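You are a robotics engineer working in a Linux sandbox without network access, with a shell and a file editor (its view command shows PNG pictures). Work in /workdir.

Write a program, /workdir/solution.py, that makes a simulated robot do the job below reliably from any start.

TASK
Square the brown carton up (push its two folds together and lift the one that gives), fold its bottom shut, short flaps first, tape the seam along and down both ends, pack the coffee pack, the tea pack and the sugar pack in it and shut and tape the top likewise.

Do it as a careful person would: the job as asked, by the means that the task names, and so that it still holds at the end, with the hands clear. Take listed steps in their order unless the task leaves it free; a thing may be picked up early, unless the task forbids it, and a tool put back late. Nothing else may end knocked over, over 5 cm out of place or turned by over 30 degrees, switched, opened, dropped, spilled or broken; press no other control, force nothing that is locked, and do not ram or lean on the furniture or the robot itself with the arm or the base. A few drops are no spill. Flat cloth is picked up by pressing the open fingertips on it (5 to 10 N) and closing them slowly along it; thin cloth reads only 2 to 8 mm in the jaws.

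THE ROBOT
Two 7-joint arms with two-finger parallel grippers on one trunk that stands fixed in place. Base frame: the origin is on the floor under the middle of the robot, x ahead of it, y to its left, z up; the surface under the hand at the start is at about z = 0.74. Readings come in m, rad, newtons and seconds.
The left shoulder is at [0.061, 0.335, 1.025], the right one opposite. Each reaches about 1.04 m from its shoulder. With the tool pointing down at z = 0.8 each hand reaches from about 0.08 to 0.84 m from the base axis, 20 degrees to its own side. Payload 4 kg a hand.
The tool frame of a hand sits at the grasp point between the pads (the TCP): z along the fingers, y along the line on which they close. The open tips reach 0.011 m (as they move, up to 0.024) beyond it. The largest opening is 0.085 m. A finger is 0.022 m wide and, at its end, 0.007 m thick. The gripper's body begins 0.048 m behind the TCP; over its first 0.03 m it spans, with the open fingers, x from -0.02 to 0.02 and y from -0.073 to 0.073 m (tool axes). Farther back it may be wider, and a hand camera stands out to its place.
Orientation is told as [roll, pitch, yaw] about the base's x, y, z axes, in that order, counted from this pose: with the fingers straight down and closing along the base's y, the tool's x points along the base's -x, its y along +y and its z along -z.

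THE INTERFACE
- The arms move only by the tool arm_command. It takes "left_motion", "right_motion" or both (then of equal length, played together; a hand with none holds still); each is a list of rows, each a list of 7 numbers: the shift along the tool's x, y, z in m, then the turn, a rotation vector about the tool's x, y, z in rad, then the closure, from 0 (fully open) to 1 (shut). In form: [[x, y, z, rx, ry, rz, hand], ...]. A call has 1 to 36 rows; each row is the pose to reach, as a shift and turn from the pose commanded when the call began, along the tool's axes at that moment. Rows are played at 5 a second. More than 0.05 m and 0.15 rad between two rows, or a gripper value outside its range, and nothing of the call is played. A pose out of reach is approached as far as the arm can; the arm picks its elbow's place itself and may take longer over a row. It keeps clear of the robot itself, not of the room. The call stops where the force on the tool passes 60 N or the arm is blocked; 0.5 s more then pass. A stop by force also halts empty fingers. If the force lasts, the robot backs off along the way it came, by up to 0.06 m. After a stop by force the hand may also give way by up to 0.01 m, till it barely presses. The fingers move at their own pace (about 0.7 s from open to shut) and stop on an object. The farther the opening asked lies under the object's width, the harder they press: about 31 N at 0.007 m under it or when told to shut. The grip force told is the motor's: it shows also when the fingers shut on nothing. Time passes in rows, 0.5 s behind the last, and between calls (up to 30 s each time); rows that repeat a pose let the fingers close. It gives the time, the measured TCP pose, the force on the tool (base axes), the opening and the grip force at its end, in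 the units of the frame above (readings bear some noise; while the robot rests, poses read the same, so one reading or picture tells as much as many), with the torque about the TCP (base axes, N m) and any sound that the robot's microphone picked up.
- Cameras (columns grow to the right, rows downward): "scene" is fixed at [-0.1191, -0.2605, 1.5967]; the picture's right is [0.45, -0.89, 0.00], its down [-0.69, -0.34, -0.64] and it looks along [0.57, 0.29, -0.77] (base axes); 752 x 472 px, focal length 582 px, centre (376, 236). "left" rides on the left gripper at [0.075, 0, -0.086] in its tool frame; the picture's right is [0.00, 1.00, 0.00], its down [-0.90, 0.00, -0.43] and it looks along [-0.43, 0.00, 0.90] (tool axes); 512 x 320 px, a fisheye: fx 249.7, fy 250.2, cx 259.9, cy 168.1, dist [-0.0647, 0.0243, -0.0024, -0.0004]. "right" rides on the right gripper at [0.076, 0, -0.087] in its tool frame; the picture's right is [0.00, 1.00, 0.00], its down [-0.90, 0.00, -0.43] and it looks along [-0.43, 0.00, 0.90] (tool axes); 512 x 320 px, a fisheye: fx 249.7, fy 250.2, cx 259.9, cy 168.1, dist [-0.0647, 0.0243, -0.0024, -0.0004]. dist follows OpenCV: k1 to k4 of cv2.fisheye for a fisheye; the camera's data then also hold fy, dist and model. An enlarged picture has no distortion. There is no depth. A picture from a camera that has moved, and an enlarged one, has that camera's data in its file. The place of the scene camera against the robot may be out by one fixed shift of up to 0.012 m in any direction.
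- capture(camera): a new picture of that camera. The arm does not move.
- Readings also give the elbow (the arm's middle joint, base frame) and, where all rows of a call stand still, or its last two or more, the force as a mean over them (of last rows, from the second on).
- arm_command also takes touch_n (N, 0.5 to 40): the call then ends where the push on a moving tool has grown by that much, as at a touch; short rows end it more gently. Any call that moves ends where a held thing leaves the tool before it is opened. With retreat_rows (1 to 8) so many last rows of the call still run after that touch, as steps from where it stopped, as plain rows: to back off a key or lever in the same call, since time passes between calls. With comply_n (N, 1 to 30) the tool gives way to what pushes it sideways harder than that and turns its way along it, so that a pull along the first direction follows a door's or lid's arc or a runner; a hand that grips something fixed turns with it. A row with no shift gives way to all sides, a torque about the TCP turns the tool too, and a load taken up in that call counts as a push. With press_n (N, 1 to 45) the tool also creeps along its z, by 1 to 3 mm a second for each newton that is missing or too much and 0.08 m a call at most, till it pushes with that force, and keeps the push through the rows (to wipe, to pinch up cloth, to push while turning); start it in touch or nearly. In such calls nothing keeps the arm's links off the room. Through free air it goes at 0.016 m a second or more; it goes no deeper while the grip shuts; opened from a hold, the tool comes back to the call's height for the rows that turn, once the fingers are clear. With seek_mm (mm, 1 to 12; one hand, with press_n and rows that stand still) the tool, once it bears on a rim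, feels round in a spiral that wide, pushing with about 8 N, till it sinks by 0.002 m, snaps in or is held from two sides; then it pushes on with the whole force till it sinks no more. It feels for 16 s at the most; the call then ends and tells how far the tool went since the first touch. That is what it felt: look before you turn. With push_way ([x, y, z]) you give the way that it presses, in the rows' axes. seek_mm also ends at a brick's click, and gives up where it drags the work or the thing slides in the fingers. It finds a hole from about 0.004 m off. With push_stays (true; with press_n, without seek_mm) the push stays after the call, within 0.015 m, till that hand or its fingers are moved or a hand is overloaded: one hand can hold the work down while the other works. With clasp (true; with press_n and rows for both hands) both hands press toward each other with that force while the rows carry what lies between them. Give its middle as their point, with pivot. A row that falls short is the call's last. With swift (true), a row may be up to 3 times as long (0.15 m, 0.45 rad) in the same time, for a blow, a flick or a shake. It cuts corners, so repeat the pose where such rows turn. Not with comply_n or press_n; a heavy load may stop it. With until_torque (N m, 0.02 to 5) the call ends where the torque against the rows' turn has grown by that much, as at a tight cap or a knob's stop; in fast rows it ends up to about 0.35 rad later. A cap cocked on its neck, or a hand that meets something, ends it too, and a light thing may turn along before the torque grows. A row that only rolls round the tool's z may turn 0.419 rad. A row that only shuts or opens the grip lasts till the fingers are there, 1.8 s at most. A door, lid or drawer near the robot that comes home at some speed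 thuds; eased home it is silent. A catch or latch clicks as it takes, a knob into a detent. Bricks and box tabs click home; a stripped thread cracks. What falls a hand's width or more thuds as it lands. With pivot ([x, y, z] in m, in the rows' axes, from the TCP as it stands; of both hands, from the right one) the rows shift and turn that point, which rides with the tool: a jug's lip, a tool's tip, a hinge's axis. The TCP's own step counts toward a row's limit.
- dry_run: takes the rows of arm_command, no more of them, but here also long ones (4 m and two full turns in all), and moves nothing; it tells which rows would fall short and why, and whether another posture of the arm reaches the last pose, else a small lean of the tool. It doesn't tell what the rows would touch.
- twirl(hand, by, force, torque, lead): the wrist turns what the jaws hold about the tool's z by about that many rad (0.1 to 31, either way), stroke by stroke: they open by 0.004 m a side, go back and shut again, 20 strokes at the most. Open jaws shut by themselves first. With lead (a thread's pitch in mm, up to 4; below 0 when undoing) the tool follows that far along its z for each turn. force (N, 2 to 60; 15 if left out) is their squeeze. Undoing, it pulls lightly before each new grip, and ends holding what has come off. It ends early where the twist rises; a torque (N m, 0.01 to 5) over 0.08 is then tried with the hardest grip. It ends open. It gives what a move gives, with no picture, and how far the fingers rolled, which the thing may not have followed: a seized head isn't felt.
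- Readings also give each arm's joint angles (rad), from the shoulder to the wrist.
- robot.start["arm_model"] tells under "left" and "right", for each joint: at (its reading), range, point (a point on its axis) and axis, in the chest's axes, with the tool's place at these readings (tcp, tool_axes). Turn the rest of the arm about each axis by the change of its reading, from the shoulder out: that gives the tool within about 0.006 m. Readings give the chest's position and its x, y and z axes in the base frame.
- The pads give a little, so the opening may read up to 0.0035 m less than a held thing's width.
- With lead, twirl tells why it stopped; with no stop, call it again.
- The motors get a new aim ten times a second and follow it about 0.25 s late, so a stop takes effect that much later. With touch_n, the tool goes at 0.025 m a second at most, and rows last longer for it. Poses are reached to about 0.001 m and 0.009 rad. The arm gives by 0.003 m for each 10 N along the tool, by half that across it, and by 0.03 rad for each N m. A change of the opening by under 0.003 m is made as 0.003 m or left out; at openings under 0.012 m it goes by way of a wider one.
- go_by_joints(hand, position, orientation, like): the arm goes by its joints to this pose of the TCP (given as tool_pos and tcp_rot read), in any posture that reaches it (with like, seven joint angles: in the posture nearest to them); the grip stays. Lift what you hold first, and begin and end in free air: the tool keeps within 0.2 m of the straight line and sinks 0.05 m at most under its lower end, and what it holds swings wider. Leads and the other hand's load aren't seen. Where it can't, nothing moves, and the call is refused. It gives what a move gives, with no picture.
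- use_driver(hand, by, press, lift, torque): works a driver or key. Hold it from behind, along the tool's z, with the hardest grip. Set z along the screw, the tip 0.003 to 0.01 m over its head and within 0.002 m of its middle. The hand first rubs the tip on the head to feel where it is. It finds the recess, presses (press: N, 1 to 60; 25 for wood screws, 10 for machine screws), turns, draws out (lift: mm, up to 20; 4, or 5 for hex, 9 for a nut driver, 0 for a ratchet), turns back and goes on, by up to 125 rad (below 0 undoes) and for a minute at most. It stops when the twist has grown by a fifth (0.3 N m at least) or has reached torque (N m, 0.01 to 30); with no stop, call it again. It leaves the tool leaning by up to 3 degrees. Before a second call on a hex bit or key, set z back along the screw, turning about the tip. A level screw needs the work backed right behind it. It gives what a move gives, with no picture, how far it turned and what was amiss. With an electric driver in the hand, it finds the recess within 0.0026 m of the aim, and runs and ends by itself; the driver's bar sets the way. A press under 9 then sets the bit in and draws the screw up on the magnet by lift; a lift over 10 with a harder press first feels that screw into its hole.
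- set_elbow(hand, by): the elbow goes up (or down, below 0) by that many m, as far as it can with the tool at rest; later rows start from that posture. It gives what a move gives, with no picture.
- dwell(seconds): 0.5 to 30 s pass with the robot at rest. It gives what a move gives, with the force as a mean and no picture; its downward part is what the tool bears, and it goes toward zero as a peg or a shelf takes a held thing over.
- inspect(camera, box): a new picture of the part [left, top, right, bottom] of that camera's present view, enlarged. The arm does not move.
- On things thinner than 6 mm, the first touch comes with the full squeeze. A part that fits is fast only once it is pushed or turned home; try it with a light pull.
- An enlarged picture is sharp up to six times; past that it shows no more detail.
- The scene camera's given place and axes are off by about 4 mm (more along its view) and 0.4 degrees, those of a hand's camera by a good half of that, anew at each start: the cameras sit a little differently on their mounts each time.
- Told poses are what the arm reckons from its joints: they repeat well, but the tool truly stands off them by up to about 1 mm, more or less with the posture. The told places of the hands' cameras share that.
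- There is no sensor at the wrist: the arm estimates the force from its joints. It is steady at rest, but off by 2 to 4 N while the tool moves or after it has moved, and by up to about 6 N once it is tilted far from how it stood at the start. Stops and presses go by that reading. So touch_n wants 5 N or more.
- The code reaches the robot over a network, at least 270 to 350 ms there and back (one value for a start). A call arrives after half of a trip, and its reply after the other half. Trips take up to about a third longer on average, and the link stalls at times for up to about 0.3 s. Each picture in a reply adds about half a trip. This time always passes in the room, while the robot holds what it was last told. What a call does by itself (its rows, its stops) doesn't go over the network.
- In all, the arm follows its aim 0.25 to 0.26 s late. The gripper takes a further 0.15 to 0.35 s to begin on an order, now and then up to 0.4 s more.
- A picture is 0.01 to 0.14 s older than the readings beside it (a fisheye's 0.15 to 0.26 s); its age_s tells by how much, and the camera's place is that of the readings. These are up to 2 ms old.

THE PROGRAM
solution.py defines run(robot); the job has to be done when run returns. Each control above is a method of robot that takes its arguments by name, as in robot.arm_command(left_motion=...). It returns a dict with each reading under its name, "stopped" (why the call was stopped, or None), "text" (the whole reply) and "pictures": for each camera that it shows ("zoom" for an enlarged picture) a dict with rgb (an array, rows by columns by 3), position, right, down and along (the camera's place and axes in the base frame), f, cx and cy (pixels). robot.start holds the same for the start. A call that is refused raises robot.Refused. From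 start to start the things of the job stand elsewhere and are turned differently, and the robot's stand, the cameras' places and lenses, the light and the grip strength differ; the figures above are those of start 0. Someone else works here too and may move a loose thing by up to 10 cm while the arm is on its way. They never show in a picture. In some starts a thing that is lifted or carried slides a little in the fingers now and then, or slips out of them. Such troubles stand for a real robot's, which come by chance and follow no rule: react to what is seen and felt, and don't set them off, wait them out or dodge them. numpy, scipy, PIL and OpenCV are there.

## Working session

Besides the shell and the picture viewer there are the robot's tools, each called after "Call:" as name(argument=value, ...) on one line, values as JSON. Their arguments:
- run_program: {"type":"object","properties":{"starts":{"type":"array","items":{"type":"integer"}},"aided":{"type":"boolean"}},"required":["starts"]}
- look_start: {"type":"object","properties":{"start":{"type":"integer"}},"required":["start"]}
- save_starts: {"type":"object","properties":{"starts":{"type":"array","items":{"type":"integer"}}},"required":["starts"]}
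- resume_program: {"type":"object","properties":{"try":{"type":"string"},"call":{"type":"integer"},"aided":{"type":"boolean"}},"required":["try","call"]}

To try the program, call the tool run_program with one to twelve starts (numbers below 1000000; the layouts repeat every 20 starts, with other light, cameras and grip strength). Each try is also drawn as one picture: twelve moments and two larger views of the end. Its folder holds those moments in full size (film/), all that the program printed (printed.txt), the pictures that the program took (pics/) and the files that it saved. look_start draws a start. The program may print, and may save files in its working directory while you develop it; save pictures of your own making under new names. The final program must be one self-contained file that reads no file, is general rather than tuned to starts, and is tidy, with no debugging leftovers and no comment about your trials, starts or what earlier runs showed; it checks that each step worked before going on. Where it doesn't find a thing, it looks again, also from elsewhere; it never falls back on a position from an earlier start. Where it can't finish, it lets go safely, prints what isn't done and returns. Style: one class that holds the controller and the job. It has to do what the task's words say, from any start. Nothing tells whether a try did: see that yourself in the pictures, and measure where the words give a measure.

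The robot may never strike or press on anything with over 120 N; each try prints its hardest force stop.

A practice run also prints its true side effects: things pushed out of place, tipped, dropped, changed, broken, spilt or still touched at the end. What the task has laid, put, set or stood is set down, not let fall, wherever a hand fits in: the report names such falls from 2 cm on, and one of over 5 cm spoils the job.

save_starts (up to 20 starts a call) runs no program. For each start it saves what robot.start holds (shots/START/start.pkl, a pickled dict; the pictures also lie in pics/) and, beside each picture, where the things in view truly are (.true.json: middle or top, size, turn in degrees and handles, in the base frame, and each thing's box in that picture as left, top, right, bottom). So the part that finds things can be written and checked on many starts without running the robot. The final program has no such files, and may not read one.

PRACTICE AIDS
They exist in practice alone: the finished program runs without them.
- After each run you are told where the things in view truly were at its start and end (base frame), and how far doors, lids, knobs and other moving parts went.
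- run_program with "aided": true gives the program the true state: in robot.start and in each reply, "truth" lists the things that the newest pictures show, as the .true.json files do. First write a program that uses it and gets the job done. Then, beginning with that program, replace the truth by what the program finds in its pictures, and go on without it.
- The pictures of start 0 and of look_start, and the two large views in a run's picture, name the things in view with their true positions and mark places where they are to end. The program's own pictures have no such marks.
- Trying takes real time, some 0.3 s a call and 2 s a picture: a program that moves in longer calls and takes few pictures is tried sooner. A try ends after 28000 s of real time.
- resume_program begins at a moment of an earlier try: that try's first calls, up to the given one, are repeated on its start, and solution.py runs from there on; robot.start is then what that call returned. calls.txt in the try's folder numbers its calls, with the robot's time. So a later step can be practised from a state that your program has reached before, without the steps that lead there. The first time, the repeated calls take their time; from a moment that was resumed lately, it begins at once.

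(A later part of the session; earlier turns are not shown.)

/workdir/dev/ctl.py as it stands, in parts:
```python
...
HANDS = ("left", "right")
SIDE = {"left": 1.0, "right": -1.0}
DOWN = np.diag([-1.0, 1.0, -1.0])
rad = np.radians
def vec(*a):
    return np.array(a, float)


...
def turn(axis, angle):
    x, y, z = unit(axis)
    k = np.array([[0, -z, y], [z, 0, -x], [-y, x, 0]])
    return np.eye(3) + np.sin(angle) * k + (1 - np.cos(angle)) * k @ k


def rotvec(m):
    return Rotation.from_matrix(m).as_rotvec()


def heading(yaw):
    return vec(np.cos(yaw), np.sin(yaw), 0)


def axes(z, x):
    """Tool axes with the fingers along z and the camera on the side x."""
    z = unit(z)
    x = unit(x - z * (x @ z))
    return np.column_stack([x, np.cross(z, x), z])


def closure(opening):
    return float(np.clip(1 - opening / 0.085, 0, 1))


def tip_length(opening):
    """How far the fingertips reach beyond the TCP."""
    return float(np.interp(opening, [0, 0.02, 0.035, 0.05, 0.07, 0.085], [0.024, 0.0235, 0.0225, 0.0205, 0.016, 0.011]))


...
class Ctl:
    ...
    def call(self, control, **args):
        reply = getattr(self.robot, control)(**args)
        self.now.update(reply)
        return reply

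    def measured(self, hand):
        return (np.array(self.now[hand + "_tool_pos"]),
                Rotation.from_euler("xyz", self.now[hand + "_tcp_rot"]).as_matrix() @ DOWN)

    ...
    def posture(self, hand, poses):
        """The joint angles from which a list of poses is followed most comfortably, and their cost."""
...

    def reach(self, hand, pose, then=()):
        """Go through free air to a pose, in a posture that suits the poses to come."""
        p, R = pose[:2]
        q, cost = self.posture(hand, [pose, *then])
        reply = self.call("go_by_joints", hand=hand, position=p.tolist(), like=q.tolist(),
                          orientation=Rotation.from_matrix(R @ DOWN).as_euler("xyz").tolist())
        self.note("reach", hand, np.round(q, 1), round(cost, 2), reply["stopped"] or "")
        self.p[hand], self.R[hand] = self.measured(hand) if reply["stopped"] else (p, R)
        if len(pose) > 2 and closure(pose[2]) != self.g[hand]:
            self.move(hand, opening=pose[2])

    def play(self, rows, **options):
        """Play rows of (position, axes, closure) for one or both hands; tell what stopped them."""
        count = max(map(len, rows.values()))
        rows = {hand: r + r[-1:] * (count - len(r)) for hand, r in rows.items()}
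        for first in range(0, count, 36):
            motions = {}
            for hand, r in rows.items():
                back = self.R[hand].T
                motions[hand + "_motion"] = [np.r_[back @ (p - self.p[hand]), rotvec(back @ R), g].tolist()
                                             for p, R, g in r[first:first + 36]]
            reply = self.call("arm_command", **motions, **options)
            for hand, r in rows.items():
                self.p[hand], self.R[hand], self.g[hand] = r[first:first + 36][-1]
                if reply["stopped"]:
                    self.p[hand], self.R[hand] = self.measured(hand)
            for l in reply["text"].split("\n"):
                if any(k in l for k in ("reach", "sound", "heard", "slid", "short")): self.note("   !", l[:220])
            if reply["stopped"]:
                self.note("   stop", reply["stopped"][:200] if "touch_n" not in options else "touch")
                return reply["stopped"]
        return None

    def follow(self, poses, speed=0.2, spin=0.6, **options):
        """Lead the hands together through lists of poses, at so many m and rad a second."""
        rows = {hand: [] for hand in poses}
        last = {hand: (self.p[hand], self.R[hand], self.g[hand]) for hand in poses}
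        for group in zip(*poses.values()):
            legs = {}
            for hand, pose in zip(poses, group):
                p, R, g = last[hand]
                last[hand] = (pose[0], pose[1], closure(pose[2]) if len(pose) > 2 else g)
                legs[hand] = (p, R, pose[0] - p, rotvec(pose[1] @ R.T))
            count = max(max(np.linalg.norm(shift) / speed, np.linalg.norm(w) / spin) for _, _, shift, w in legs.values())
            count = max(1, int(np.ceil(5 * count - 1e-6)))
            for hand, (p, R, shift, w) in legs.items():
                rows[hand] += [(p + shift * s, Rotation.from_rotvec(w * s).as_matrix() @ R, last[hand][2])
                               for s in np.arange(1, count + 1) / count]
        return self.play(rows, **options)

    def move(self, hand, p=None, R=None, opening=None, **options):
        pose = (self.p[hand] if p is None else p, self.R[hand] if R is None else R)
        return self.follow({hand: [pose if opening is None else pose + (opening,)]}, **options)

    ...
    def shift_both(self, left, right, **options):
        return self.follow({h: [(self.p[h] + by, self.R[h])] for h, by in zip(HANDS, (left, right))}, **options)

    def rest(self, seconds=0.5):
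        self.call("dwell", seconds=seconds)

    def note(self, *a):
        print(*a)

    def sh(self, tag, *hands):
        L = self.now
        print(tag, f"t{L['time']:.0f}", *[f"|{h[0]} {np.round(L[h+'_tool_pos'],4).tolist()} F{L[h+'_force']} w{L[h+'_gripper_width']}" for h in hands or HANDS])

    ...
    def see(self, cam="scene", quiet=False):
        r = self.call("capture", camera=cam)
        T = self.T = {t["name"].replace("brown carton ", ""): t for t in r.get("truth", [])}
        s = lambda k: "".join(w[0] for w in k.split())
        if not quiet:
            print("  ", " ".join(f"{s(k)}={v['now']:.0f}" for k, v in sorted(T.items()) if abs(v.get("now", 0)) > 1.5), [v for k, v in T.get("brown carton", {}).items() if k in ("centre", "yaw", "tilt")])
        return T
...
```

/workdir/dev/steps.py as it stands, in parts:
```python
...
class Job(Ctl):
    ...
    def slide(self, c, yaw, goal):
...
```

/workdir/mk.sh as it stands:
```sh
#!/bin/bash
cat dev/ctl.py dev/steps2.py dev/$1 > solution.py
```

Call:
resume_program(try="016_start5", call=74, aided=true)

```text
start 5: the program ran to its end; ended at 426 s after 53 calls; force stops 1, the hardest at 63 N; side effects: carton back bottom is still touched; carton front bottom is still touched; picture: runs/026_start5/film.png
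truly, at the start (base frame, m): brown carton middle [0.446, -0.056, 0.742], turned -76.0 degrees; coffee pack middle [0.324, 0.219, 0.76], turned 125.0 degrees; brown carton inside top [0.403, -0.067, 0.813], turned -76.0 degrees; tea pack middle [0.453, 0.131, 0.759], turned -40.0 degrees; sugar pack middle [0.668, 0.156, 0.756], turned 117.0 degrees; brown carton back wall middle [0.48, -0.191, 0.751], turned to 178.0 degrees (shut 90.0, open 0.0); brown carton back top flap middle [0.564, -0.17, 0.751], turned to 0.0 degrees (shut 90.0, open 0.0); brown carton back bottom flap middle [0.396, -0.212, 0.751], turned to 0.0 degrees (shut 90.0, open 0.0); brown carton front top flap middle [0.53, -0.035, 0.742], turned to 0.0 degrees (shut 90.0, open 0.0); carton leaflet middle [0.766, -0.149, 0.873], turned -92.0 degrees; brown carton left wall middle [0.438, -0.026, 0.748], turned to 2.0 degrees (shut 90.0, open 0.0); red tape gun middle [0.457, -0.407, 0.769], turned 0.0 degrees; brown carton left top flap middle [0.518, -0.006, 0.748], turned to 0.0 degrees (shut 90.0, open 0.0); brown carton front bottom flap middle [0.362, -0.077, 0.742], turned to 0.0 degrees (shut 90.0, open 0.0); brown carton left bottom flap middle [0.359, -0.047, 0.748], turned to 0.0 degrees (shut 90.0, open 0.0); serving board middle [0.48, 0.465, 0.748], turned -90.0 degrees
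truly, at the end (base frame, m): brown carton middle [0.466, -0.054, 0.862], turned -3.0 degrees; coffee pack middle [0.324, 0.219, 0.76], turned 125.0 degrees; brown carton inside top [0.47, 0.018, 0.906], turned -3.0 degrees; tea pack middle [0.76, 0.201, 0.759], turned 0.0 degrees; sugar pack middle [0.668, 0.156, 0.756], turned 117.0 degrees; brown carton front bottom flap middle [0.466, -0.05, 0.948], turned to 5.9 degrees (shut 90.0, open 0.0); brown carton back bottom flap middle [0.474, 0.086, 0.948], turned to 6.0 degrees (shut 90.0, open 0.0); brown carton back wall middle [0.474, 0.09, 0.861], turned to 90.1 degrees (shut 90.0, open 0.0); brown carton left bottom flap middle [0.399, 0.022, 0.925], turned to 61.9 degrees (shut 90.0, open 0.0); brown carton right bottom flap middle [0.54, 0.014, 0.925], turned to 62.3 degrees (shut 90.0, open 0.0); brown carton left wall middle [0.368, 0.024, 0.862], turned to 89.9 degrees (shut 90.0, open 0.0); brown carton right wall middle [0.571, 0.012, 0.862], turned to 89.9 degrees (shut 90.0, open 0.0); brown carton front top flap middle [0.466, -0.055, 0.776], turned to -0.7 degrees (shut 90.0, open 0.0); brown carton back top flap middle [0.474, 0.088, 0.775], turned to 1.9 degrees (shut 90.0, open 0.0); brown carton left top flap middle [0.368, 0.023, 0.779], turned to 0.0 degrees (shut 90.0, open 0.0); brown carton right top flap middle [0.571, 0.012, 0.779], turned to -0.0 degrees (shut 90.0, open 0.0)
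truly, parts that move: brown carton back wall turns from 90 (shut) to 0 (open) degrees: 178 at the start, 90.1 to 178 on the way, 90.1 at the end; brown carton back top flap turns from 90 (shut) to 0 (open) degrees: 0 at the start, -0.2 to 1.9 on the way, 1.9 at the end; brown carton back bottom flap turns from 90 (shut) to 0 (open) degrees: 0 at the start, 0 to 6.3 on the way, 6 at the end; brown carton front top flap turns from 90 (shut) to 0 (open) degrees: 0 at the start, -0.7 to 1.7 on the way, -0.7 at the end; brown carton left wall turns from 90 (shut) to 0 (open) degrees: 2 at the start, 2 to 89.9 on the way, 89.9 at the end; brown carton left top flap turns from 90 (shut) to 0 (open) degrees: 0 at the start, 0 to 0 on the way, 0 at the end; brown carton front bottom flap turns from 90 (shut) to 0 (open) degrees: 0 at the start, 0 to 6.3 on the way, 5.9 at the end; brown carton left bottom flap turns from 90 (shut) to 0 (open) degrees: 0 at the start, 0 to 103.9 on the way, 61.9 at the end
.0, 90]
held 2
   bw=91 lbf=58 lw=89 rbf=58 rw=89 [[0.382, 0.018, 0.861], -90.0, 90]
110 t203 |l [0.4536, 0.0717, 0.9253] F[0.4, 1.8, 3.8] w0.0 |r [0.4532, -0.0371, 0.9259] F[0.7, -0.5, 3.0] w0.0
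   bw=91 lbf=104 lw=89 rbf=104 rw=89 [[0.381, 0.019, 0.861], -89.0, 90]
held 10
   bw=92 ftf=2 lbf=62 lw=88 rbf=62 rw=88 [[0.381, 0.019, 0.861], -89.0, 90]
110 t220 |l [0.4533, 0.0714, 0.9251] F[-1.0, 1.2, 2.5] w0.0 |r [0.4536, -0.0373, 0.9259] F[2.0, 1.0, 2.8] w0.0
   bw=92 lbf=104 lw=88 rbf=104 rw=88 [[0.381, 0.019, 0.861], -89.0, 90]
held 30
   bw=92 ftf=2 lbf=62 lw=88 rbf=62 rw=88 [[0.381, 0.019, 0.861], -89.0, 90]
110 t257 |l [0.4536, 0.0714, 0.9253] F[-0.9, 2.1, 2.3] w0.0 |r [0.4535, -0.0373, 0.9251] F[1.8, 0.7, 4.2] w0.0
   bw=92 ftf=2 lbf=104 lw=88 rbf=104 rw=88 [[0.38, 0.019, 0.861], -89.0, 90]
held 90
   bw=92 ftf=2 lbf=62 lw=88 rbf=62 rw=88 [[0.38, 0.019, 0.861], -89.0, 90]
   bw=92 ftf=2 lbf=62 lw=88 rbf=62 rw=88 [[0.38, 0.019, 0.861], -89.0, 90]
reach left [ 0.1  0.3 -0.3  1.5 -0.1  1.3  1.2] 0.05 
reach right [ 0.5  0.3  0.1  1.5 -0.2  1.3  1.2] 0.05 
clasp t382 |l [0.4535, 0.1333, 0.8945] F[-0.4, 9.4, 1.1] w0.0598 |r [0.454, -0.0995, 0.8946] F[0.8, -10.5, 0.5] w0.0598
turned t388 |l [0.3359, 0.0166, 0.894] F[-8.7, 1.7, -1.3] w0.0598 |r [0.5698, 0.015, 0.8953] F[10.4, -0.7, -0.2] w0.0598
   q [1.1, 0.4, 0.2, 1.9, 0.0, 0.7, -0.9] [0.5, 1.0, -0.2, 0.8, 0.1, 1.5, 2.5]
   ! right hand out of reach, approached as far as the arm can: row 4 (row 4: joint 6 at its end (1 is at the shoulder); short by 0.016 m and 0.0 rad)
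   bw=91 lbf=62 lw=89 rbf=62 rw=89 [[0.453, -0.056, 0.861], 1.0, 90]
reach left [ 0.2  0.2  0.   1.6 -0.5  1.2 -1.6] 0.05 
reach right [ 0.3  0.3  0.1  1.6 -0.5  1.2 -1.7] 0.05 
40 t422 |l [0.4578, 0.1034, 0.9792] F[-6.3, 42.4, 23.2] w0.0428 |r [0.4579, -0.0674, 0.9798] F[-3.8, -42.1, 22.1] w0.0422
   bbf=6 bw=90 fbf=6 lbf=62 lw=90 rbf=62 rw=90 [[0.456, -0.054, 0.861], 0.0, 90]
   stop stopped in row 3 (right hand): the force on the tool passed its limit at 63 N (the readings are from after the stop); the commanded pose is now the measured one
90 t424 |l [0.4616, 0.1059, 0.9741] F[0.8, 4.2, -1.1] w0.0388 |r [0.462, -0.0687, 0.9765] F[4.0, -4.7, 0.1] w0.0381
   bbf=6 bw=90 fbf=6 lbf=62 lw=90 rbf=62 rw=90 [[0.471, -0.054, 0.866], -1.0, 90]
press t425 |l [0.4608, 0.1062, 0.9737] F[-1.8, 5.0, 1.0] w0.0405 |r [0.463, -0.0701, 0.9742] F[4.2, -6.4, 2.6] w0.0408
   bbf=6 btf=2 bw=90 fbf=6 lbf=62 lw=90 rbf=62 rw=90 [[0.466, -0.054, 0.862], -3.0, 90]
```

```bash
cd /workdir
python3 - <<'E'
s=open('dev/ctl.py').read()
a=s.index('    def reach('); b=s.index('    def follow(')
s=s[:a]+'''    def reach(self, hand, pose, then=()):
        """Go through free air to a pose, in a posture that suits the poses to come."""
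        p, R = pose[:2]
        q, cost = self.posture(hand, [pose, *then])
        try:
            reply = self.call("go_by_joints", hand=hand, position=p.tolist(), like=q.tolist(),
                              orientation=Rotation.from_matrix(R @ DOWN).as_euler("xyz").tolist())
            self.p[hand], self.R[hand] = self.measured(hand) if reply["stopped"] else (p, R)
            if cost > 0.5 or reply["stopped"]: self.note("reach", hand, np.round(q, 1), round(cost, 2), reply["stopped"] or "")
        except self.robot.Refused as e:
            self.note("   refused", hand, str(e)[:200])
            self.move(hand, p, R)
        if len(pose) > 2 and closure(pose[2]) != self.g[hand]:
            self.move(hand, opening=pose[2])

    def play(self, rows, **options):
        """Play rows of (position, axes, closure) for one or both hands; tell what stopped them."""
        count = max(map(len, rows.values()))
        rows = {hand: r + r[-1:] * (count - len(r)) for hand, r in rows.items()}
        self.heard = ""
        for first in range(0, count, 36):
            motions = {}
            for hand, r in rows.items():
                back = self.R[hand].T
                motions[hand + "_motion"] = [np.r_[back @ (p - self.p[hand]), rotvec(back @ R), g].tolist()
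                                             for p, R, g in r[first:first + 36]]
            reply = self.call("arm_command", **motions, **options)
            for hand, r in rows.items():
                self.p[hand], self.R[hand], self.g[hand] = r[first:first + 36][-1]
                if reply["stopped"] or hand + " hand out of reach" in reply["text"]:
                    self.p[hand], self.R[hand] = self.measured(hand)
            for l in reply["text"].split("\\n"):
                if any(k in l for k in ("reach", "sound", "heard", "slid", "short")): self.note("   !", l[:220])
            if reply["stopped"]:
                self.note("   stop", reply["stopped"][:200] if "touch_n" not in options else "touch")
                return reply["stopped"]
        return None

'''+s[b:]
open('dev/ctl.py','w').write(s)
E
cp dev/steps2.py dev/steps2_old.py
cat > dev/steps2.py <<'E'
TABLE = 0.74
LONG, SHORT = 0.1018, 0.0718
ROLLER = vec(0.186, 0.0325, 0.004)


def leaning(out, lean, camera):
    """Axes of a hand that points down and leans toward `out` by so many degrees."""
    return axes(-Z * np.cos(rad(lean)) - out * np.sin(rad(lean)), camera)


def tip_at(point, R, opening, edge=0.0):
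    """The pose that has the fingertips at a point: their middle, or their edge on the camera's side (1) or the other (-1)."""
    return point - 0.011 * edge * R[:, 0] - tip_length(opening) * R[:, 2], R, opening


def raised(pose, by):
    return (pose[0] + by * Z, *pose[1:])


class Job(Ctl):
    def both(self, poses, **options):
        return self.follow({h: poses(h) for h in HANDS}, **options)

    def one(self, hand, *poses, **options):
        return self.follow({hand: poses}, **options)

    def zoom(self, cam, P, half=0.09):
        c = self.call("capture", camera=cam)["pictures"][cam]
        d = P - np.array(c["position"]); z = d @ c["along"]
        u, v, r = c["cx"] + c["f"] * (d @ c["right"]) / z, c["cy"] + c["f"] * (d @ c["down"]) / z, c["f"] * half / z
        self.call("inspect", camera=cam, box=[max(0, int(u - 1.4 * r)), max(0, int(v - r)), int(u + 1.4 * r), int(v + r)])

    def home(self, hand):
        self.reach(hand, (vec(0.38, 0.3 * SIDE[hand], 1.1), axes(-Z, SIDE[hand] * Y)))

    def roll_over(self, middle, z0, z1, roll0, roll1):
        """Clasp the carton's end walls and turn it about the line between the hands."""
        opening, squeeze, air = 0.045, -0.0075, TABLE + 0.17
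        def pose(hand, z, roll, tilt, gap):
            out = SIDE[hand] * Y
            level = turn(Y, rad(roll)) @ axes(-out, Z)
            upper = np.sign(level[2, 0])
            edge = middle + out * (LONG + gap) + z * Z + 0.011 * upper * level[:, 0]
            return tip_at(edge, level @ turn(Y, -upper * rad(tilt)), opening, upper)
        turning = lambda h: [pose(h, air, r, 0, squeeze) for r in np.linspace(roll0, roll1, 13)]
        for h in HANDS:
            self.reach(h, pose(h, z0 + 0.13, roll0, 30, 0.06), [pose(h, z0, roll0, 30, 0), *turning(h), pose(h, z1, roll1, 30, 0)])
        self.both(lambda h: [pose(h, z0, roll0, 30, 0.025)]); self.q()
        self.both(lambda h: [pose(h, z0, roll0, 30, squeeze)], speed=0.04); self.sh("clasp"); self.see()
        self.both(lambda h: [pose(h, z0 + 0.04, roll0, 30, squeeze), pose(h, air, roll0, 15, squeeze), pose(h, air, roll0, 0, squeeze)], speed=0.1, spin=0.4); self.sh("up")
        self.both(turning, spin=0.5); self.sh("turned"); self.see(); self.q()
        self.both(lambda h: [pose(h, air, roll1, 15, squeeze), pose(h, z1 + 0.02, roll1, 30, squeeze)], speed=0.1, spin=0.4)
        self.both(lambda h: [pose(h, z1, roll1, 30, squeeze)], speed=0.04); self.sh("down")
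        self.both(lambda h: [pose(h, z1, roll1, 30, 0.01)], speed=0.04)
        self.both(lambda h: [pose(h, z1, roll1, 30, 0.04), pose(h, z1 + 0.15, roll1, 30, 0.08)]); self.see()

    def quarter_turn(self, c, half, rim, sense=1):
        def pose(hand, angle, gap, up=0.0):
            out = SIDE[hand] * turn(Z, rad(sense * angle)) @ Y
            return tip_at(c + (half + gap) * out + (rim - 0.03 + up) * Z, leaning(out, 4, -out), 0.06, 1)
        arc = lambda h: [pose(h, a, -0.003) for a in range(0, 91, 10)]
        for h in HANDS:
            self.reach(h, pose(h, 0, 0.025, 0.13), arc(h))
        self.both(lambda h: [pose(h, 0, 0.025)])
        self.both(lambda h: [pose(h, 0, -0.003)], speed=0.04); self.sh("clasp")
        self.both(arc, spin=0.4)
        self.both(lambda h: [pose(h, 90, 0.012)], speed=0.04)
        self.both(lambda h: [pose(h, 90, 0.012, 0.05), pose(h, 75, 0.04, 0.09), pose(h, 50, 0.06, 0.13), pose(h, 25, 0.06, 0.13), pose(h, 0, 0.06, 0.13)]); self.see()

    def short_flaps(self, c, rim):
        def pose(hand, angle):
            out, a = SIDE[hand] * Y, rad(angle)
            along, face = -out * np.sin(a) + Z * np.cos(a), out * np.cos(a) + Z * np.sin(a)
            at = c + 0.1 * out + (rim - 0.0035) * Z + np.interp(angle, [68, 88], [0.056, 0.042]) * along + 0.0035 * face
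            return tip_at(at, leaning(out, 15, out), 0.0, np.interp(angle, [68, 88], [-1, 1]))
        for h in HANDS:
            self.reach(h, raised(pose(h, -20), 0.06))
        self.both(lambda h: [pose(h, -20)])
        self.both(lambda h: [pose(h, a) for a in range(-10, 111, 10)], speed=0.05); self.sh("short"); self.see()
        self.rest(4)
        self.both(lambda h: [pose(h, a) for a in range(100, 49, -10)], speed=0.05)
        self.shift_both(vec(0, 0.03, 0.08), vec(0, -0.03, 0.08))

    def long_flaps(self, c, rim):
        def pose(hand, angle, up=0.0):
            out, a = SIDE[hand] * Y, rad(angle)
            along, face = -out * np.sin(a) + Z * np.cos(a), out * np.cos(a) + Z * np.sin(a)
            at = c + 0.07 * out + (rim + up) * Z + np.interp(angle, [58, 72], [0.052, 0.032]) * along + 0.0035 * face
            return tip_at(at, leaning(out, 25, out), 0.04, np.interp(angle, [58, 72], [-1, 1]))
        fold = lambda h: [*(pose(h, a) for a in range(-10, 91, 10)), pose(h, 90, -0.003)]
        pin = lambda up: tip_at(c + 0.026 * Y + (rim + up) * Z, leaning(Y, 5, Y), 0.085)
        self.reach("right", pose("right", -20, 0.06), fold("right"))
        self.reach("left", pin(0.11), [pin(0)])
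        self.one("left", pin(0.05), pin(-0.004), speed=0.06); self.sh("pin", "left"); self.see()
        self.one("right", pose("right", -20))
        self.one("right", *fold("right"), speed=0.05); self.sh("right"); self.see()
        self.one("left", pin(0.095), pose("left", -20, 0.05), pose("left", -20), speed=0.1)
        self.one("left", *fold("left"), speed=0.05); self.sh("left"); self.see()
        self.rest(4)
        self.shift_both(vec(0, 0.02, 0.05), vec(0, -0.02, 0.05), speed=0.05)
        self.shift_both(vec(0, 0.03, 0.06), vec(0, -0.15, 0.06)); self.see()

    def gun_pose(self, roller, lean, sag=4):
        a = rad(lean)
        x, y = -Z * np.cos(a) + X * np.sin(a), -X * np.cos(a) - Z * np.sin(a)
        G = np.column_stack([x, y, np.cross(x, y)])
        return roller - G @ ROLLER, G @ turn(Y, rad(sag))

    def tape(self, c, rim, handle, yaw):
        top = rim + 0.0025
        hold = lambda up: tip_at(c - 0.06 * X + (top + up) * Z, leaning(-X, 25, X), 0.06, -1)
        gun = lambda x, z, lean=0: self.gun_pose(c + x * X + (top + z) * Z, lean)
        grip = (handle + 0.052 * heading(yaw) + 0.004 * Z, axes(-Z, heading(yaw)))
        def st(tag):
            L = self.now; p, R = self.measured("right")
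            print(tag, np.round((p - self.p["right"]) * 1000, 1).tolist(), L["right_force"], L["right_ft_torque"][1], L["right_gripper_width"])
        self.reach("right", raised(grip, 0.2) + (0.05,), [grip, gun(0.14, -0.06), gun(-0.09, 0.01, -12)])
        self.reach("left", hold(0.1), [hold(0)])
        self.one("left", hold(0.06), hold(-0.008), speed=0.05); self.sh("hold", "left"); self.see()
        self.one("right", grip, speed=0.1); self.move("right", opening=0); self.sh("grip", "right"); self.see("right", True)
        high = raised(grip, 0.27)
        self.one("right", high, speed=0.1); self.see("right", True)
        p, R = gun(0.135, 0.03)
        side = (p - 0.2 * Y, R)
        self.one("right", side, (p, R), gun(0.135, -0.065)); st("ready"); self.q()
        self.one("right", gun(0.104, -0.065), speed=0.02); st("on")
        for z in (-0.045, -0.025, -0.005):
            self.one("right", gun(0.104, z), speed=0.02); st(z)
        self.one("right", gun(0.104, 0.003), gun(0.102, 0.011), gun(0.092, 0.0105), speed=0.02); st("corner")
        self.one("right", gun(0.03, 0.0105, -12), speed=0.03); st("top")
        self.one("left", hold(0.03), (hold(0.12)[0] + 0.22 * Y, *hold(0)[1:]))
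        self.one("right", gun(-0.095, 0.0105, -12), speed=0.04); st("end"); self.see("right", True)
        self.one("right", gun(-0.095, 0.04, -25), gun(-0.06, 0.12, -25), speed=0.08); st("cut")
        self.one("right", side, high, raised(grip, 0.02))
        self.one("right", grip, speed=0.03); self.sh("down", "right")
        self.move("right", opening=0.05); self.one("right", high); self.see()
E
cat > dev/r.py <<'E'
def run(robot):
    j=Job(robot)
    T=j.see(); c=vec(0.4535,0.017,0); rim=TABLE+0.173
    j.short_flaps(c,rim)
    j.quarter_turn(c,LONG,rim)
    j.long_flaps(c,rim)
    j.tape(c,rim,vec(0.364,-0.425,0.769),0)
E
./mk.sh r.py
```

```text
(no output)
```

Call:
resume_program(try="016_start5", call=74, aided=true)

```text
start 5: the program ran to its end; ended at 356 s after 64 calls; force stops 0; side effects: none; picture: runs/027_start5/film.png
truly, at the start (base frame, m): brown carton middle [0.446, -0.056, 0.742], turned -76.0 degrees; coffee pack middle [0.324, 0.219, 0.76], turned 125.0 degrees; brown carton inside top [0.403, -0.067, 0.813], turned -76.0 degrees; tea pack middle [0.453, 0.131, 0.759], turned -40.0 degrees; sugar pack middle [0.668, 0.156, 0.756], turned 117.0 degrees; brown carton back wall middle [0.48, -0.191, 0.751], turned to 178.0 degrees (shut 90.0, open 0.0); brown carton back top flap middle [0.564, -0.17, 0.751], turned to 0.0 degrees (shut 90.0, open 0.0); brown carton back bottom flap middle [0.396, -0.212, 0.751], turned to 0.0 degrees (shut 90.0, open 0.0); brown carton front top flap middle [0.53, -0.035, 0.742], turned to 0.0 degrees (shut 90.0, open 0.0); carton leaflet middle [0.766, -0.149, 0.873], turned -92.0 degrees; brown carton left wall middle [0.438, -0.026, 0.748], turned to 2.0 degrees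 (shut 90.0, open 0.0); red tape gun middle [0.457, -0.407, 0.769], turned 0.0 degrees; brown carton left top flap middle [0.518, -0.006, 0.748], turned to 0.0 degrees (shut 90.0, open 0.0); brown carton front bottom flap middle [0.362, -0.077, 0.742], turned to 0.0 degrees (shut 90.0, open 0.0); brown carton left bottom flap middle [0.359, -0.047, 0.748], turned to 0.0 degrees (shut 90.0, open 0.0); serving board middle [0.48, 0.465, 0.748], turned -90.0 degrees
truly, at the end (base frame, m): brown carton middle [0.298, 0.124, 0.861], turned -64.0 degrees; coffee pack middle [0.288, 0.282, 0.76], turned 115.0 degrees; brown carton inside top [0.362, 0.156, 0.906], turned -64.0 degrees; tea pack middle [0.76, 0.201, 0.759], turned 0.0 degrees; sugar pack middle [0.668, 0.156, 0.756], turned 117.0 degrees; brown carton back bottom flap middle [0.43, 0.182, 0.948], turned to -0.2 degrees (shut 90.0, open 0.0); brown carton left bottom flap middle [0.331, 0.216, 0.927], turned to 59.0 degrees (shut 90.0, open 0.0); brown carton front bottom flap middle [0.299, 0.124, 0.948], turned to 0.6 degrees (shut 90.0, open 0.0); brown carton right bottom flap middle [0.397, 0.09, 0.926], turned to 59.4 degrees (shut 90.0, open 0.0); brown carton back wall middle [0.43, 0.182, 0.861], turned to 92.9 degrees (shut 90.0, open 0.0); brown carton left wall middle [0.319, 0.244, 0.861], turned to 87.1 degrees (shut 90.0, open 0.0); brown carton right wall middle [0.409, 0.062, 0.861], turned to 87.1 degrees (shut 90.0, open 0.0); red tape gun middle [0.458, -0.408, 0.769], turned 0.0 degrees; brown carton left top flap middle [0.319, 0.244, 0.779], turned to 0.8 degrees (shut 90.0, open 0.0); brown carton back top flap middle [0.429, 0.182, 0.775], turned to 0.9 degrees (shut 90.0, open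 0.0); brown carton front top flap middle [0.298, 0.124, 0.775], turned to 0.1 degrees (shut 90.0, open 0.0)
truly, parts that move: brown carton back wall turns from 90 (shut) to 0 (open) degrees: 178 at the start, 89.7 to 178 on the way, 92.9 at the end; brown carton back top flap turns from 90 (shut) to 0 (open) degrees: 0 at the start, 0 to 4.6 on the way, 0.9 at the end; brown carton back bottom flap turns from 90 (shut) to 0 (open) degrees: 0 at the start, -0.2 to 0 on the way, -0.2 at the end; brown carton front top flap turns from 90 (shut) to 0 (open) degrees: 0 at the start, -2.9 to 2.5 on the way, 0.1 at the end; brown carton left wall turns from 90 (shut) to 0 (open) degrees: 2 at the start, 2 to 90.3 on the way, 87.1 at the end; brown carton left top flap turns from 90 (shut) to 0 (open) degrees: 0 at the start, 0 to 0.8 on the way, 0.8 at the end; brown carton front bottom flap turns from 90 (shut) to 0 (open) degrees: 0 at the start, 0 to 2.8 on the way, 0.6 at the end; brown carton left bottom flap turns from 90 (shut) to 0 (open) degrees: 0 at the start, 0 to 102.4 on the way, 59 at the end
   bw=90 lw=90 rw=90 [[0.381, 0.017, 0.861], -90.0, 90]
short t193 |l [0.4537, 0.0713, 0.9261] F[0.8, 1.0, 2.8] w0.0 |r [0.4537, -0.037, 0.9266] F[1.5, -1.1, 6.2] w0.0
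   bw=91 lbf=102 lw=89 rbf=103 rw=89 [[0.382, 0.019, 0.861], -90.0, 90]
clasp t229 |l [0.4538, 0.1323, 0.9008] F[-0.1, 8.7, 0.7] w0.0598 |r [0.4542, -0.0984, 0.9004] F[1.4, -8.4, 0.7] w0.0605
   bw=90 lbf=59 lw=90 rbf=59 rw=90 [[0.454, -0.054, 0.861], 0.0, 90]
pin t268 |l [0.4535, 0.0438, 0.9207] F[0.0, 0.7, 3.3] w0.0857
   bw=90 lbf=90 lw=90 rbf=91 rw=90 [[0.454, -0.054, 0.861], 0.0, 90]
right t273 |l [0.4535, 0.0445, 0.9205] F[-0.4, 3.3, 3.2] w0.0853 |r [0.4539, -0.0212, 0.9386] F[0.9, -3.8, 3.5] w0.0401
   btf=5 bw=92 fbf=3 ftf=-3 lbf=91 lw=88 rbf=91 rw=88 [[0.452, -0.001, 0.861], 0.0, 90]
left t280 |l [0.4536, 0.0543, 0.9378] F[-1.5, 1.2, -1.2] w0.0401 |r [0.4534, -0.0201, 0.9379] F[1.7, -1.1, -0.5] w0.0401
   btf=2 bw=92 lbf=59 lw=88 rbf=59 rw=88 [[0.451, 0.001, 0.861], 0.0, 90]
   btf=2 bw=92 lbf=59 lw=88 rbf=59 rw=88 [[0.451, 0.001, 0.861], 0.0, 90]
hold t305 |l [0.396, 0.0134, 0.9426] F[0.5, 1.1, 25.6] w0.0605
   bw=92 fbf=2 lbf=76 lw=88 rbf=59 rw=88 [[0.451, -0.002, 0.861], 0.0, 90]
grip t310 |r [0.4159, -0.4251, 0.7735] F[-0.6, -0.3, 2.4] w0.0221
ready [-0.2, 0.3, 0.0] [2.4, 2.2, -5.6] 0.06 0.0221
   q [1.0, 0.3, 0.0, 1.9, 0.5, 0.7, -1.4] [-0.1, 0.9, -0.2, 1.4, -1.4, 1.3, -0.8]
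on [2.8, -1.5, 0.7] [7.0, 0.5, -5.3] -0.61 0.0221
-0.045 [1.8, -1.0, 0.3] [6.7, 0.5, -6.5] -0.49 0.0221
-0.025 [2.2, -0.6, 0.4] [7.2, 0.9, -4.5] -0.34 0.0224
-0.005 [1.6, -1.3, 0.7] [5.9, 1.4, -4.0] -0.43 0.0224
corner [1.7, -0.7, 0.2] [6.8, 1.5, -4.1] -0.42 0.0221
top [4.3, -0.6, 11.8] [11.9, 2.9, 9.8] -1.26 0.0292
end [-0.3, -0.1, 0.4] [3.5, -0.2, -3.7] 0.11 0.0221
cut [-0.1, -0.1, 0.3] [1.4, 1.3, -5.9] 0.29 0.0221
down t352 |r [0.4163, -0.4254, 0.7742] F[0.6, 0.1, -0.5] w0.0221
   bw=93 lbf=59 lw=87 rbf=59 rw=87 [[0.298, 0.124, 0.861], -64.0, 90]
```

```bash
cd /workdir && cat $(ls -d runs/* | tail -1)/printed.txt | head -22
```

```text
   bw=90 lw=90 rw=90 [[0.381, 0.017, 0.861], -90.0, 90]
short t193 |l [0.4537, 0.0713, 0.9261] F[0.8, 1.0, 2.8] w0.0 |r [0.4537, -0.037, 0.9266] F[1.5, -1.1, 6.2] w0.0
   bw=91 lbf=102 lw=89 rbf=103 rw=89 [[0.382, 0.019, 0.861], -90.0, 90]
clasp t229 |l [0.4538, 0.1323, 0.9008] F[-0.1, 8.7, 0.7] w0.0598 |r [0.4542, -0.0984, 0.9004] F[1.4, -8.4, 0.7] w0.0605
   bw=90 lbf=59 lw=90 rbf=59 rw=90 [[0.454, -0.054, 0.861], 0.0, 90]
pin t268 |l [0.4535, 0.0438, 0.9207] F[0.0, 0.7, 3.3] w0.0857
   bw=90 lbf=90 lw=90 rbf=91 rw=90 [[0.454, -0.054, 0.861], 0.0, 90]
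right t273 |l [0.4535, 0.0445, 0.9205] F[-0.4, 3.3, 3.2] w0.0853 |r [0.4539, -0.0212, 0.9386] F[0.9, -3.8, 3.5] w0.0401
   btf=5 bw=92 fbf=3 ftf=-3 lbf=91 lw=88 rbf=91 rw=88 [[0.452, -0.001, 0.861], 0.0, 90]
left t280 |l [0.4536, 0.0543, 0.9378] F[-1.5, 1.2, -1.2] w0.0401 |r [0.4534, -0.0201, 0.9379] F[1.7, -1.1, -0.5] w0.0401
   btf=2 bw=92 lbf=59 lw=88 rbf=59 rw=88 [[0.451, 0.001, 0.861], 0.0, 90]
   btf=2 bw=92 lbf=59 lw=88 rbf=59 rw=88 [[0.451, 0.001, 0.861], 0.0, 90]
hold t305 |l [0.396, 0.0134, 0.9426] F[0.5, 1.1, 25.6] w0.0605
   bw=92 fbf=2 lbf=76 lw=88 rbf=59 rw=88 [[0.451, -0.002, 0.861], 0.0, 90]
grip t310 |r [0.4159, -0.4251, 0.7735] F[-0.6, -0.3, 2.4] w0.0221
ready [-0.2, 0.3, 0.0] [2.4, 2.2, -5.6] 0.06 0.0221
   q [1.0, 0.3, 0.0, 1.9, 0.5, 0.7, -1.4] [-0.1, 0.9, -0.2, 1.4, -1.4, 1.3, -0.8]
on [2.8, -1.5, 0.7] [7.0, 0.5, -5.3] -0.61 0.0221
-0.045 [1.8, -1.0, 0.3] [6.7, 0.5, -6.5] -0.49 0.0221
-0.025 [2.2, -0.6, 0.4] [7.2, 0.9, -4.5] -0.34 0.0224
-0.005 [1.6, -1.3, 0.7] [5.9, 1.4, -4.0] -0.43 0.0224
corner [1.7, -0.7, 0.2] [6.8, 1.5, -4.1] -0.42 0.0221
```

```bash
cd /workdir && grep -v reach runs/019_start5/printed.txt | cut -c1-170; grep -v reach runs/018_start5/printed.txt | cut -c1-170 | head -24;  grep -v reach runs/020_start5/printed.txt | cut -c1-170
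```

```text
pinch t270 |l [0.3814, 0.0173, 0.9731] F[0.4, 1.0, -1.0] w0.0037
   bw=92 lbf=92 lw=88 rbf=92 rw=88 [[0.382, 0.018, 0.861], -90.0, 90]
   bw=93 lbf=92 lw=87 rbf=92 rw=87 [[0.454, 0.089, 0.862], -180.0, 90]
   bw=93 lbf=92 lw=87 rbf=92 rw=87 [[0.453, 0.089, 0.861], 180.0, 90]
40 t291 |l [0.454, 0.0787, 0.9712] F[-1.8, 8.1, -0.1] w0.0401 |r [0.4544, -0.0442, 0.9712] F[1.5, -6.6, 3.5] w0.0401
   bbf=36 bw=93 fbf=36 lbf=92 lw=87 rbf=92 rw=87 [[0.454, 0.089, 0.861], 180.0, 90]
90 t294 |l [0.4543, 0.0568, 0.945] F[-1.7, 6.7, 7.4] w0.0405 |r [0.4549, -0.0224, 0.9451] F[2.8, -6.3, 6.4] w0.0405
   bbf=79 bw=93 fbf=78 lbf=92 lw=87 rbf=92 rw=87 [[0.454, 0.089, 0.861], 180.0, 90]
press t295 |l [0.4545, 0.0562, 0.9419] F[-2.5, 5.6, 6.2] w0.0405 |r [0.4546, -0.0219, 0.9424] F[0.7, -4.1, 7.2] w0.0401
   bbf=84 bw=93 fbf=84 lbf=92 lw=87 rbf=92 rw=87 [[0.454, 0.089, 0.861], 180.0, 90]
(138, 8) t224 |l [0.4532, 0.0805, 0.9062] F[-1.3, -1.3, 0.6] w0.0 |r [0.4538, -0.0465, 0.9066] F[2.3, 2.0, 2.1] w0.0
   bw=91 lbf=132 lw=89 rbf=132 rw=89 [[0.381, 0.017, 0.861], -90.0, 90]
   bw=91 lbf=79 lw=89 rbf=79 rw=89 [[0.381, 0.017, 0.861], -90.0, 90]
(148, 0) t231 |l [0.4531, 0.0852, 0.902] F[0.1, -1.7, 1.0] w0.0 |r [0.4537, -0.052, 0.9021] F[1.2, 3.5, 1.8] w0.0
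   bw=91 lbf=141 lw=89 rbf=141 rw=89 [[0.381, 0.017, 0.861], -90.0, 90]
   bw=91 lbf=82 lw=89 rbf=82 rw=89 [[0.381, 0.017, 0.861], -90.0, 90]
(158, 0) t238 |l [0.4524, 0.0918, 0.8977] F[-1.1, -2.4, -0.6] w0.0 |r [0.4537, -0.0591, 0.8978] F[0.8, 3.1, 1.4] w0.0
   bw=92 lbf=152 lw=88 rbf=152 rw=88 [[0.381, 0.017, 0.861], -89.0, 90]
   bw=92 lbf=87 lw=88 rbf=87 rw=88 [[0.382, 0.018, 0.861], -89.0, 90]
(158, 8) t255 |l [0.4531, 0.0925, 0.8977] F[-1.1, -1.3, -0.1] w0.0 |r [0.4533, -0.0583, 0.8976] F[1.7, 3.5, 1.4] w0.0
   bw=92 lbf=152 lw=88 rbf=151 rw=88 [[0.381, 0.018, 0.861], -89.0, 90]
   bw=92 lbf=92 lw=88 rbf=92 rw=88 [[0.382, 0.018, 0.861], -89.0, 90]
   bbf=49 bw=93 fbf=49 lbf=92 lw=87 rbf=92 rw=87 [[0.454, 0.089, 0.861], 180.0, 90]
hold t322 |l [0.4033, 0.0158, 0.9458] F[1.1, 1.8, 7.5] w0.0609
   bbf=75 bw=93 fbf=76 lbf=92 lw=87 rbf=92 rw=87 [[0.454, 0.089, 0.861], 180.0, 90]
hold t324 |l [0.4033, 0.016, 0.9395] F[2.3, 1.2, 8.6] w0.0615
   bbf=82 bw=93 fbf=83 lbf=92 lw=87 rbf=92 rw=87 [[0.454, 0.089, 0.861], 180.0, 90]
hold t325 |l [0.4032, 0.0159, 0.9361] F[2.1, 1.1, 9.5] w0.0615
   bbf=87 bw=93 fbf=88 lbf=92 lw=87 rbf=92 rw=87 [[0.454, 0.089, 0.861], 180.0, 90]
grip t337 |r [0.416, -0.4249, 0.7731] F[1.9, -0.4, 0.0] w0.0221
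   q [1.0, 0.3, -0.0, 1.9, 0.6, 0.7, 1.7] [-0.5, 0.9, -0.2, 1.2, -1.2, 1.7, -1.0]
ready t350 |l [0.403, 0.0158, 0.9352] F[2.0, 0.9, 8.4] w0.0615 |r [0.6187, 0.0129, 1.0491] F[1.7, 1.7, -4.8] w0.0221
   q [1.0, 0.3, -0.0, 1.9, 0.6, 0.7, 1.7] [-0.1, 0.9, -0.4, 1.4, -1.4, 1.3, -0.8]
```

```bash
cd /workdir
python3 - <<'E'
s=open('dev/steps2.py').read()
s=s.replace("def short_flaps(self, c, rim):","def short_flaps(self, c, rim, over):")
s=s.replace("for a in range(-10, 111, 10)], speed=0.05); self.sh(\"short\")","for a in [*range(-10, over, 10), over]], speed=0.05); self.sh(\"short\")")
s=s.replace("self.rest(4)\n        self.both(lambda h: [pose(h, a) for a in range(100, 49, -10)]","self.rest(6)\n        self.both(lambda h: [pose(h, a) for a in range(over - 10, int(0.6 * over) - 20, -10)]")
s=s.replace("def long_flaps(self, c, rim):","def long_flaps(self, c, rim, stack=None):")
s=s.replace("pose(h, 90, -0.003)]","pose(h, 90, -0.008)]")
a=s.index('        self.reach("left", pin(0.11)'); b=s.index('        self.rest(4)')
s=s[:a]+'''        if stack is None:
            self.reach("left", pose("left", -20, 0.06), fold("left"))
            self.both(lambda h: [pose(h, -20)])
            self.both(fold, speed=0.05); self.sh("long"); self.see()
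        else:
            self.reach("left", pin(0.11), [pin(0)])
            self.one("left", pin(0.05), pin(0), speed=0.06); self.sh("pin", "left"); self.see()
            self.one("left", pin(-0.03), speed=0.02, touch_n=15); self.sh("pin", "left"); self.see()
            self.one("right", pose("right", -20))
            self.one("right", *fold("right"), speed=0.05); self.sh("right"); self.see()
            self.one("left", pin(0.095), pose("left", -20, 0.05), pose("left", -20), speed=0.1)
            self.one("left", *fold("left"), speed=0.05); self.sh("left"); self.see()
'''+s[b:]
open('dev/steps2.py','w').write(s)
E
cat > dev/r.py <<'E'
def run(robot):
    j=Job(robot)
    T=j.see(); c=vec(0.4535,0.017,0); rim=TABLE+0.173
    j.short_flaps(c,rim,158)
    j.quarter_turn(c,LONG,rim)
    j.long_flaps(c,rim)
    j.tape(c,rim,vec(0.364,-0.425,0.769),0)
    j.quarter_turn(c,SHORT,rim)
    j.quarter_turn(c,LONG,rim)
    j.zoom('scene',c+rim*Z,0.14)
    j.tape(c,rim,vec(0.364,-0.425,0.769),0)
    j.quarter_turn(c,SHORT,rim)
    j.zoom('scene',c+rim*Z,0.14)
    j.roll_over(c,TABLE+0.10,TABLE+0.0755,180,0)
    j.zoom('scene',c+rim*Z,0.14)
E
./mk.sh r.py
```

```text
(no output)
```

Call:
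resume_program(try="016_start5", call=74, aided=true)

```text
start 5: the program ran to its end; ended at 548 s after 135 calls; force stops 0; side effects: none; picture: runs/028_start5/film.png
truly, at the start (base frame, m): brown carton middle [0.446, -0.056, 0.742], turned -76.0 degrees; coffee pack middle [0.324, 0.219, 0.76], turned 125.0 degrees; brown carton inside top [0.403, -0.067, 0.813], turned -76.0 degrees; tea pack middle [0.453, 0.131, 0.759], turned -40.0 degrees; sugar pack middle [0.668, 0.156, 0.756], turned 117.0 degrees; brown carton back wall middle [0.48, -0.191, 0.751], turned to 178.0 degrees (shut 90.0, open 0.0); brown carton back top flap middle [0.564, -0.17, 0.751], turned to 0.0 degrees (shut 90.0, open 0.0); brown carton back bottom flap middle [0.396, -0.212, 0.751], turned to 0.0 degrees (shut 90.0, open 0.0); brown carton front top flap middle [0.53, -0.035, 0.742], turned to 0.0 degrees (shut 90.0, open 0.0); carton leaflet middle [0.766, -0.149, 0.873], turned -92.0 degrees; brown carton left wall middle [0.438, -0.026, 0.748], turned to 2.0 degrees (shut 90.0, open 0.0); red tape gun middle [0.457, -0.407, 0.769], turned 0.0 degrees; brown carton left top flap middle [0.518, -0.006, 0.748], turned to 0.0 degrees (shut 90.0, open 0.0); brown carton front bottom flap middle [0.362, -0.077, 0.742], turned to 0.0 degrees (shut 90.0, open 0.0); brown carton left bottom flap middle [0.359, -0.047, 0.748], turned to 0.0 degrees (shut 90.0, open 0.0); serving board middle [0.48, 0.465, 0.748], turned -90.0 degrees
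truly, at the end (base frame, m): brown carton middle [0.47, 0.018, 0.867], turned -91.0 degrees; coffee pack middle [0.324, 0.219, 0.76], turned 125.0 degrees; brown carton inside top [0.439, 0.018, 0.789], turned -91.0 degrees; tea pack middle [0.76, 0.201, 0.759], turned 0.0 degrees; sugar pack middle [0.668, 0.156, 0.756], turned 117.0 degrees; brown carton left top flap middle [0.365, 0.12, 0.892], turned to 0.0 degrees (shut 90.0, open 0.0); brown carton right top flap middle [0.363, -0.084, 0.892], turned to -0.0 degrees (shut 90.0, open 0.0); brown carton left wall middle [0.413, 0.12, 0.825], turned to 89.3 degrees (shut 90.0, open 0.0); brown carton right wall middle [0.411, -0.084, 0.825], turned to 89.3 degrees (shut 90.0, open 0.0); brown carton front top flap middle [0.42, 0.018, 0.937], turned to -1.1 degrees (shut 90.0, open 0.0); brown carton left bottom flap middle [0.442, 0.084, 0.786], turned to 87.4 degrees (shut 90.0, open 0.0); brown carton right bottom flap middle [0.44, -0.049, 0.786], turned to 87.5 degrees (shut 90.0, open 0.0); red tape gun middle [0.566, -0.206, 0.767], turned -84.0 degrees; brown carton front bottom flap middle [0.49, 0.018, 0.792], turned to 52.2 degrees (shut 90.0, open 0.0); brown carton back top flap middle [0.304, 0.018, 0.853], turned to 1.3 degrees (shut 90.0, open 0.0); brown carton back wall middle [0.354, 0.018, 0.783], turned to 90.6 degrees (shut 90.0, open 0.0)
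truly, parts that move: brown carton back wall turns from 90 (shut) to 0 (open) degrees: 178 at the start, 89.7 to 178 on the way, 90.6 at the end; brown carton back top flap turns from 90 (shut) to 0 (open) degrees: 0 at the start, -0.1 to 1.8 on the way, 1.3 at the end; brown carton back bottom flap turns from 90 (shut) to 0 (open) degrees: 0 at the start, 0 to 90.3 on the way, 54 at the end; brown carton front top flap turns from 90 (shut) to 0 (open) degrees: 0 at the start, -1.1 to 1.4 on the way, -1.1 at the end; brown carton left wall turns from 90 (shut) to 0 (open) degrees: 2 at the start, 2 to 90.3 on the way, 89.3 at the end; brown carton left top flap turns from 90 (shut) to 0 (open) degrees: 0 at the start, 0 to 0 on the way, 0 at the end; brown carton front bottom flap turns from 90 (shut) to 0 (open) degrees: 0 at the start, 0 to 90.3 on the way, 52.2 at the end; brown carton left bottom flap turns from 90 (shut) to 0 (open) degrees: 0 at the start, 0 to 148.6 on the way, 87.4 at the end
.0609
   bbf=53 bw=93 fbf=53 lbf=89 lw=87 rbf=90 rw=87 [[0.525, 0.011, 0.861], 90.0, 90]
clasp t397 |l [0.454, 0.1326, 0.9002] F[-0.4, 8.2, 1.7] w0.0598 |r [0.4542, -0.098, 0.9004] F[3.3, -9.1, 0.6] w0.0609
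   bbf=53 bw=90 fbf=53 lbf=89 lw=90 rbf=90 rw=90 [[0.454, 0.088, 0.861], 180.0, 90]
hold t427 |l [0.3963, 0.0155, 0.9344] F[1.1, 0.5, 9.4] w0.0612
   bbf=90 bw=90 fbf=90 lbf=90 lw=90 rbf=90 rw=90 [[0.454, 0.088, 0.861], 180.0, 90]
grip t432 |r [0.4154, -0.425, 0.7731] F[0.9, -1.9, -0.7] w0.0
ready [-0.6, 0.1, 0.4] [2.9, 2.5, 1.0] 0.09 0.0
   q [1.0, 0.3, 0.1, 2.0, 0.6, 0.7, -1.4] [-0.1, 0.9, -0.2, 1.4, -1.4, 1.3, -0.8]
on [0.2, -0.5, 0.0] [3.4, 1.6, -0.2] 0.24 0.0
-0.045 [-0.6, -0.0, 0.1] [3.2, 0.7, -2.6] 0.23 0.0
-0.025 [-0.4, -0.2, 0.5] [1.6, 1.1, -0.6] 0.23 0.0
-0.005 [-0.3, -0.3, 0.5] [1.2, 1.6, -1.2] 0.23 0.0
corner [-0.3, 0.1, 0.1] [1.7, -0.4, 0.3] 0.36 0.0
top [-0.2, -0.1, 0.6] [2.4, 2.5, -0.3] 0.37 0.0
end [-0.3, -0.2, 0.4] [2.6, 1.0, -1.1] 0.21 0.0
cut [-0.5, 0.2, 0.9] [1.1, 1.0, -1.4] 0.16 0.0
down t473 |r [0.416, -0.4249, 0.7732] F[1.5, -2.2, 1.1] w0.0
   bbf=53 bw=90 fbf=53 lbf=89 lw=90 rbf=90 rw=90 [[0.456, 0.101, 0.861], 176.0, 90]
clasp t492 |l [0.4544, 0.1032, 0.8999] F[-0.2, 11.8, -0.7] w0.0595 |r [0.4548, -0.0692, 0.8993] F[1.3, -12.0, -0.7] w0.0598
   bbf=53 bw=93 fbf=53 lbf=89 lw=87 rbf=90 rw=87 [[0.382, 0.017, 0.861], -90.0, 90]
reach left [-0.6  0.6 -0.3  1.9 -0.9  1.2 -0.8] 0.68 
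reach right [-0.5  0.6 -0.4  1.9 -0.9  1.2 -0.8] 0.85 
   q [-0.5, 0.9, -0.3, 2.0, -1.0, 0.9, -0.5] [-0.4, 0.9, -0.4, 2.0, -1.1, 0.9, -0.4]
clasp t526 |l [0.4552, 0.144, 0.8523] F[-1.7, 16.5, 1.2] w0.0456 |r [0.4554, -0.11, 0.8519] F[2.0, -16.1, 2.3] w0.0459
   bbf=53 btf=2 bw=90 fbf=53 lbf=89 lw=90 rbf=90 rw=90 [[0.384, 0.017, 0.861], -90.0, 90]
up t530 |l [0.4563, 0.1416, 0.9082] F[-0.3, 17.8, -2.0] w0.0462 |r [0.4557, -0.1074, 0.9088] F[4.1, -15.4, -1.5] w0.0462
turned t538 |l [0.4563, 0.1418, 0.909] F[-0.2, 18.4, -4.2] w0.0462 |r [0.4563, -0.1072, 0.9092] F[2.5, -17.2, -0.6] w0.0469
   bbf=52 bw=90 fbf=51 lbf=87 lw=90 rbf=87 rw=90 [[0.53, 0.018, 0.887], -90.0, 90]
   q [-1.0, 1.6, -1.1, 1.9, -0.4, 0.7, 2.3] [-0.9, 1.5, -1.1, 1.9, -0.5, 0.7, 2.4]
down t543 |l [0.4569, 0.1445, 0.8278] F[-1.3, 17.4, -0.7] w0.0462 |r [0.4566, -0.1095, 0.8282] F[1.3, -15.5, 4.8] w0.0462
   stop stopped in row 3 (right hand): the held thing left the tool; the commanded pose is now the measured one
   bw=91 fbf=52 lbf=87 lw=89 rbf=88 rw=89 [[0.47, 0.018, 0.867], -91.0, 126]
```

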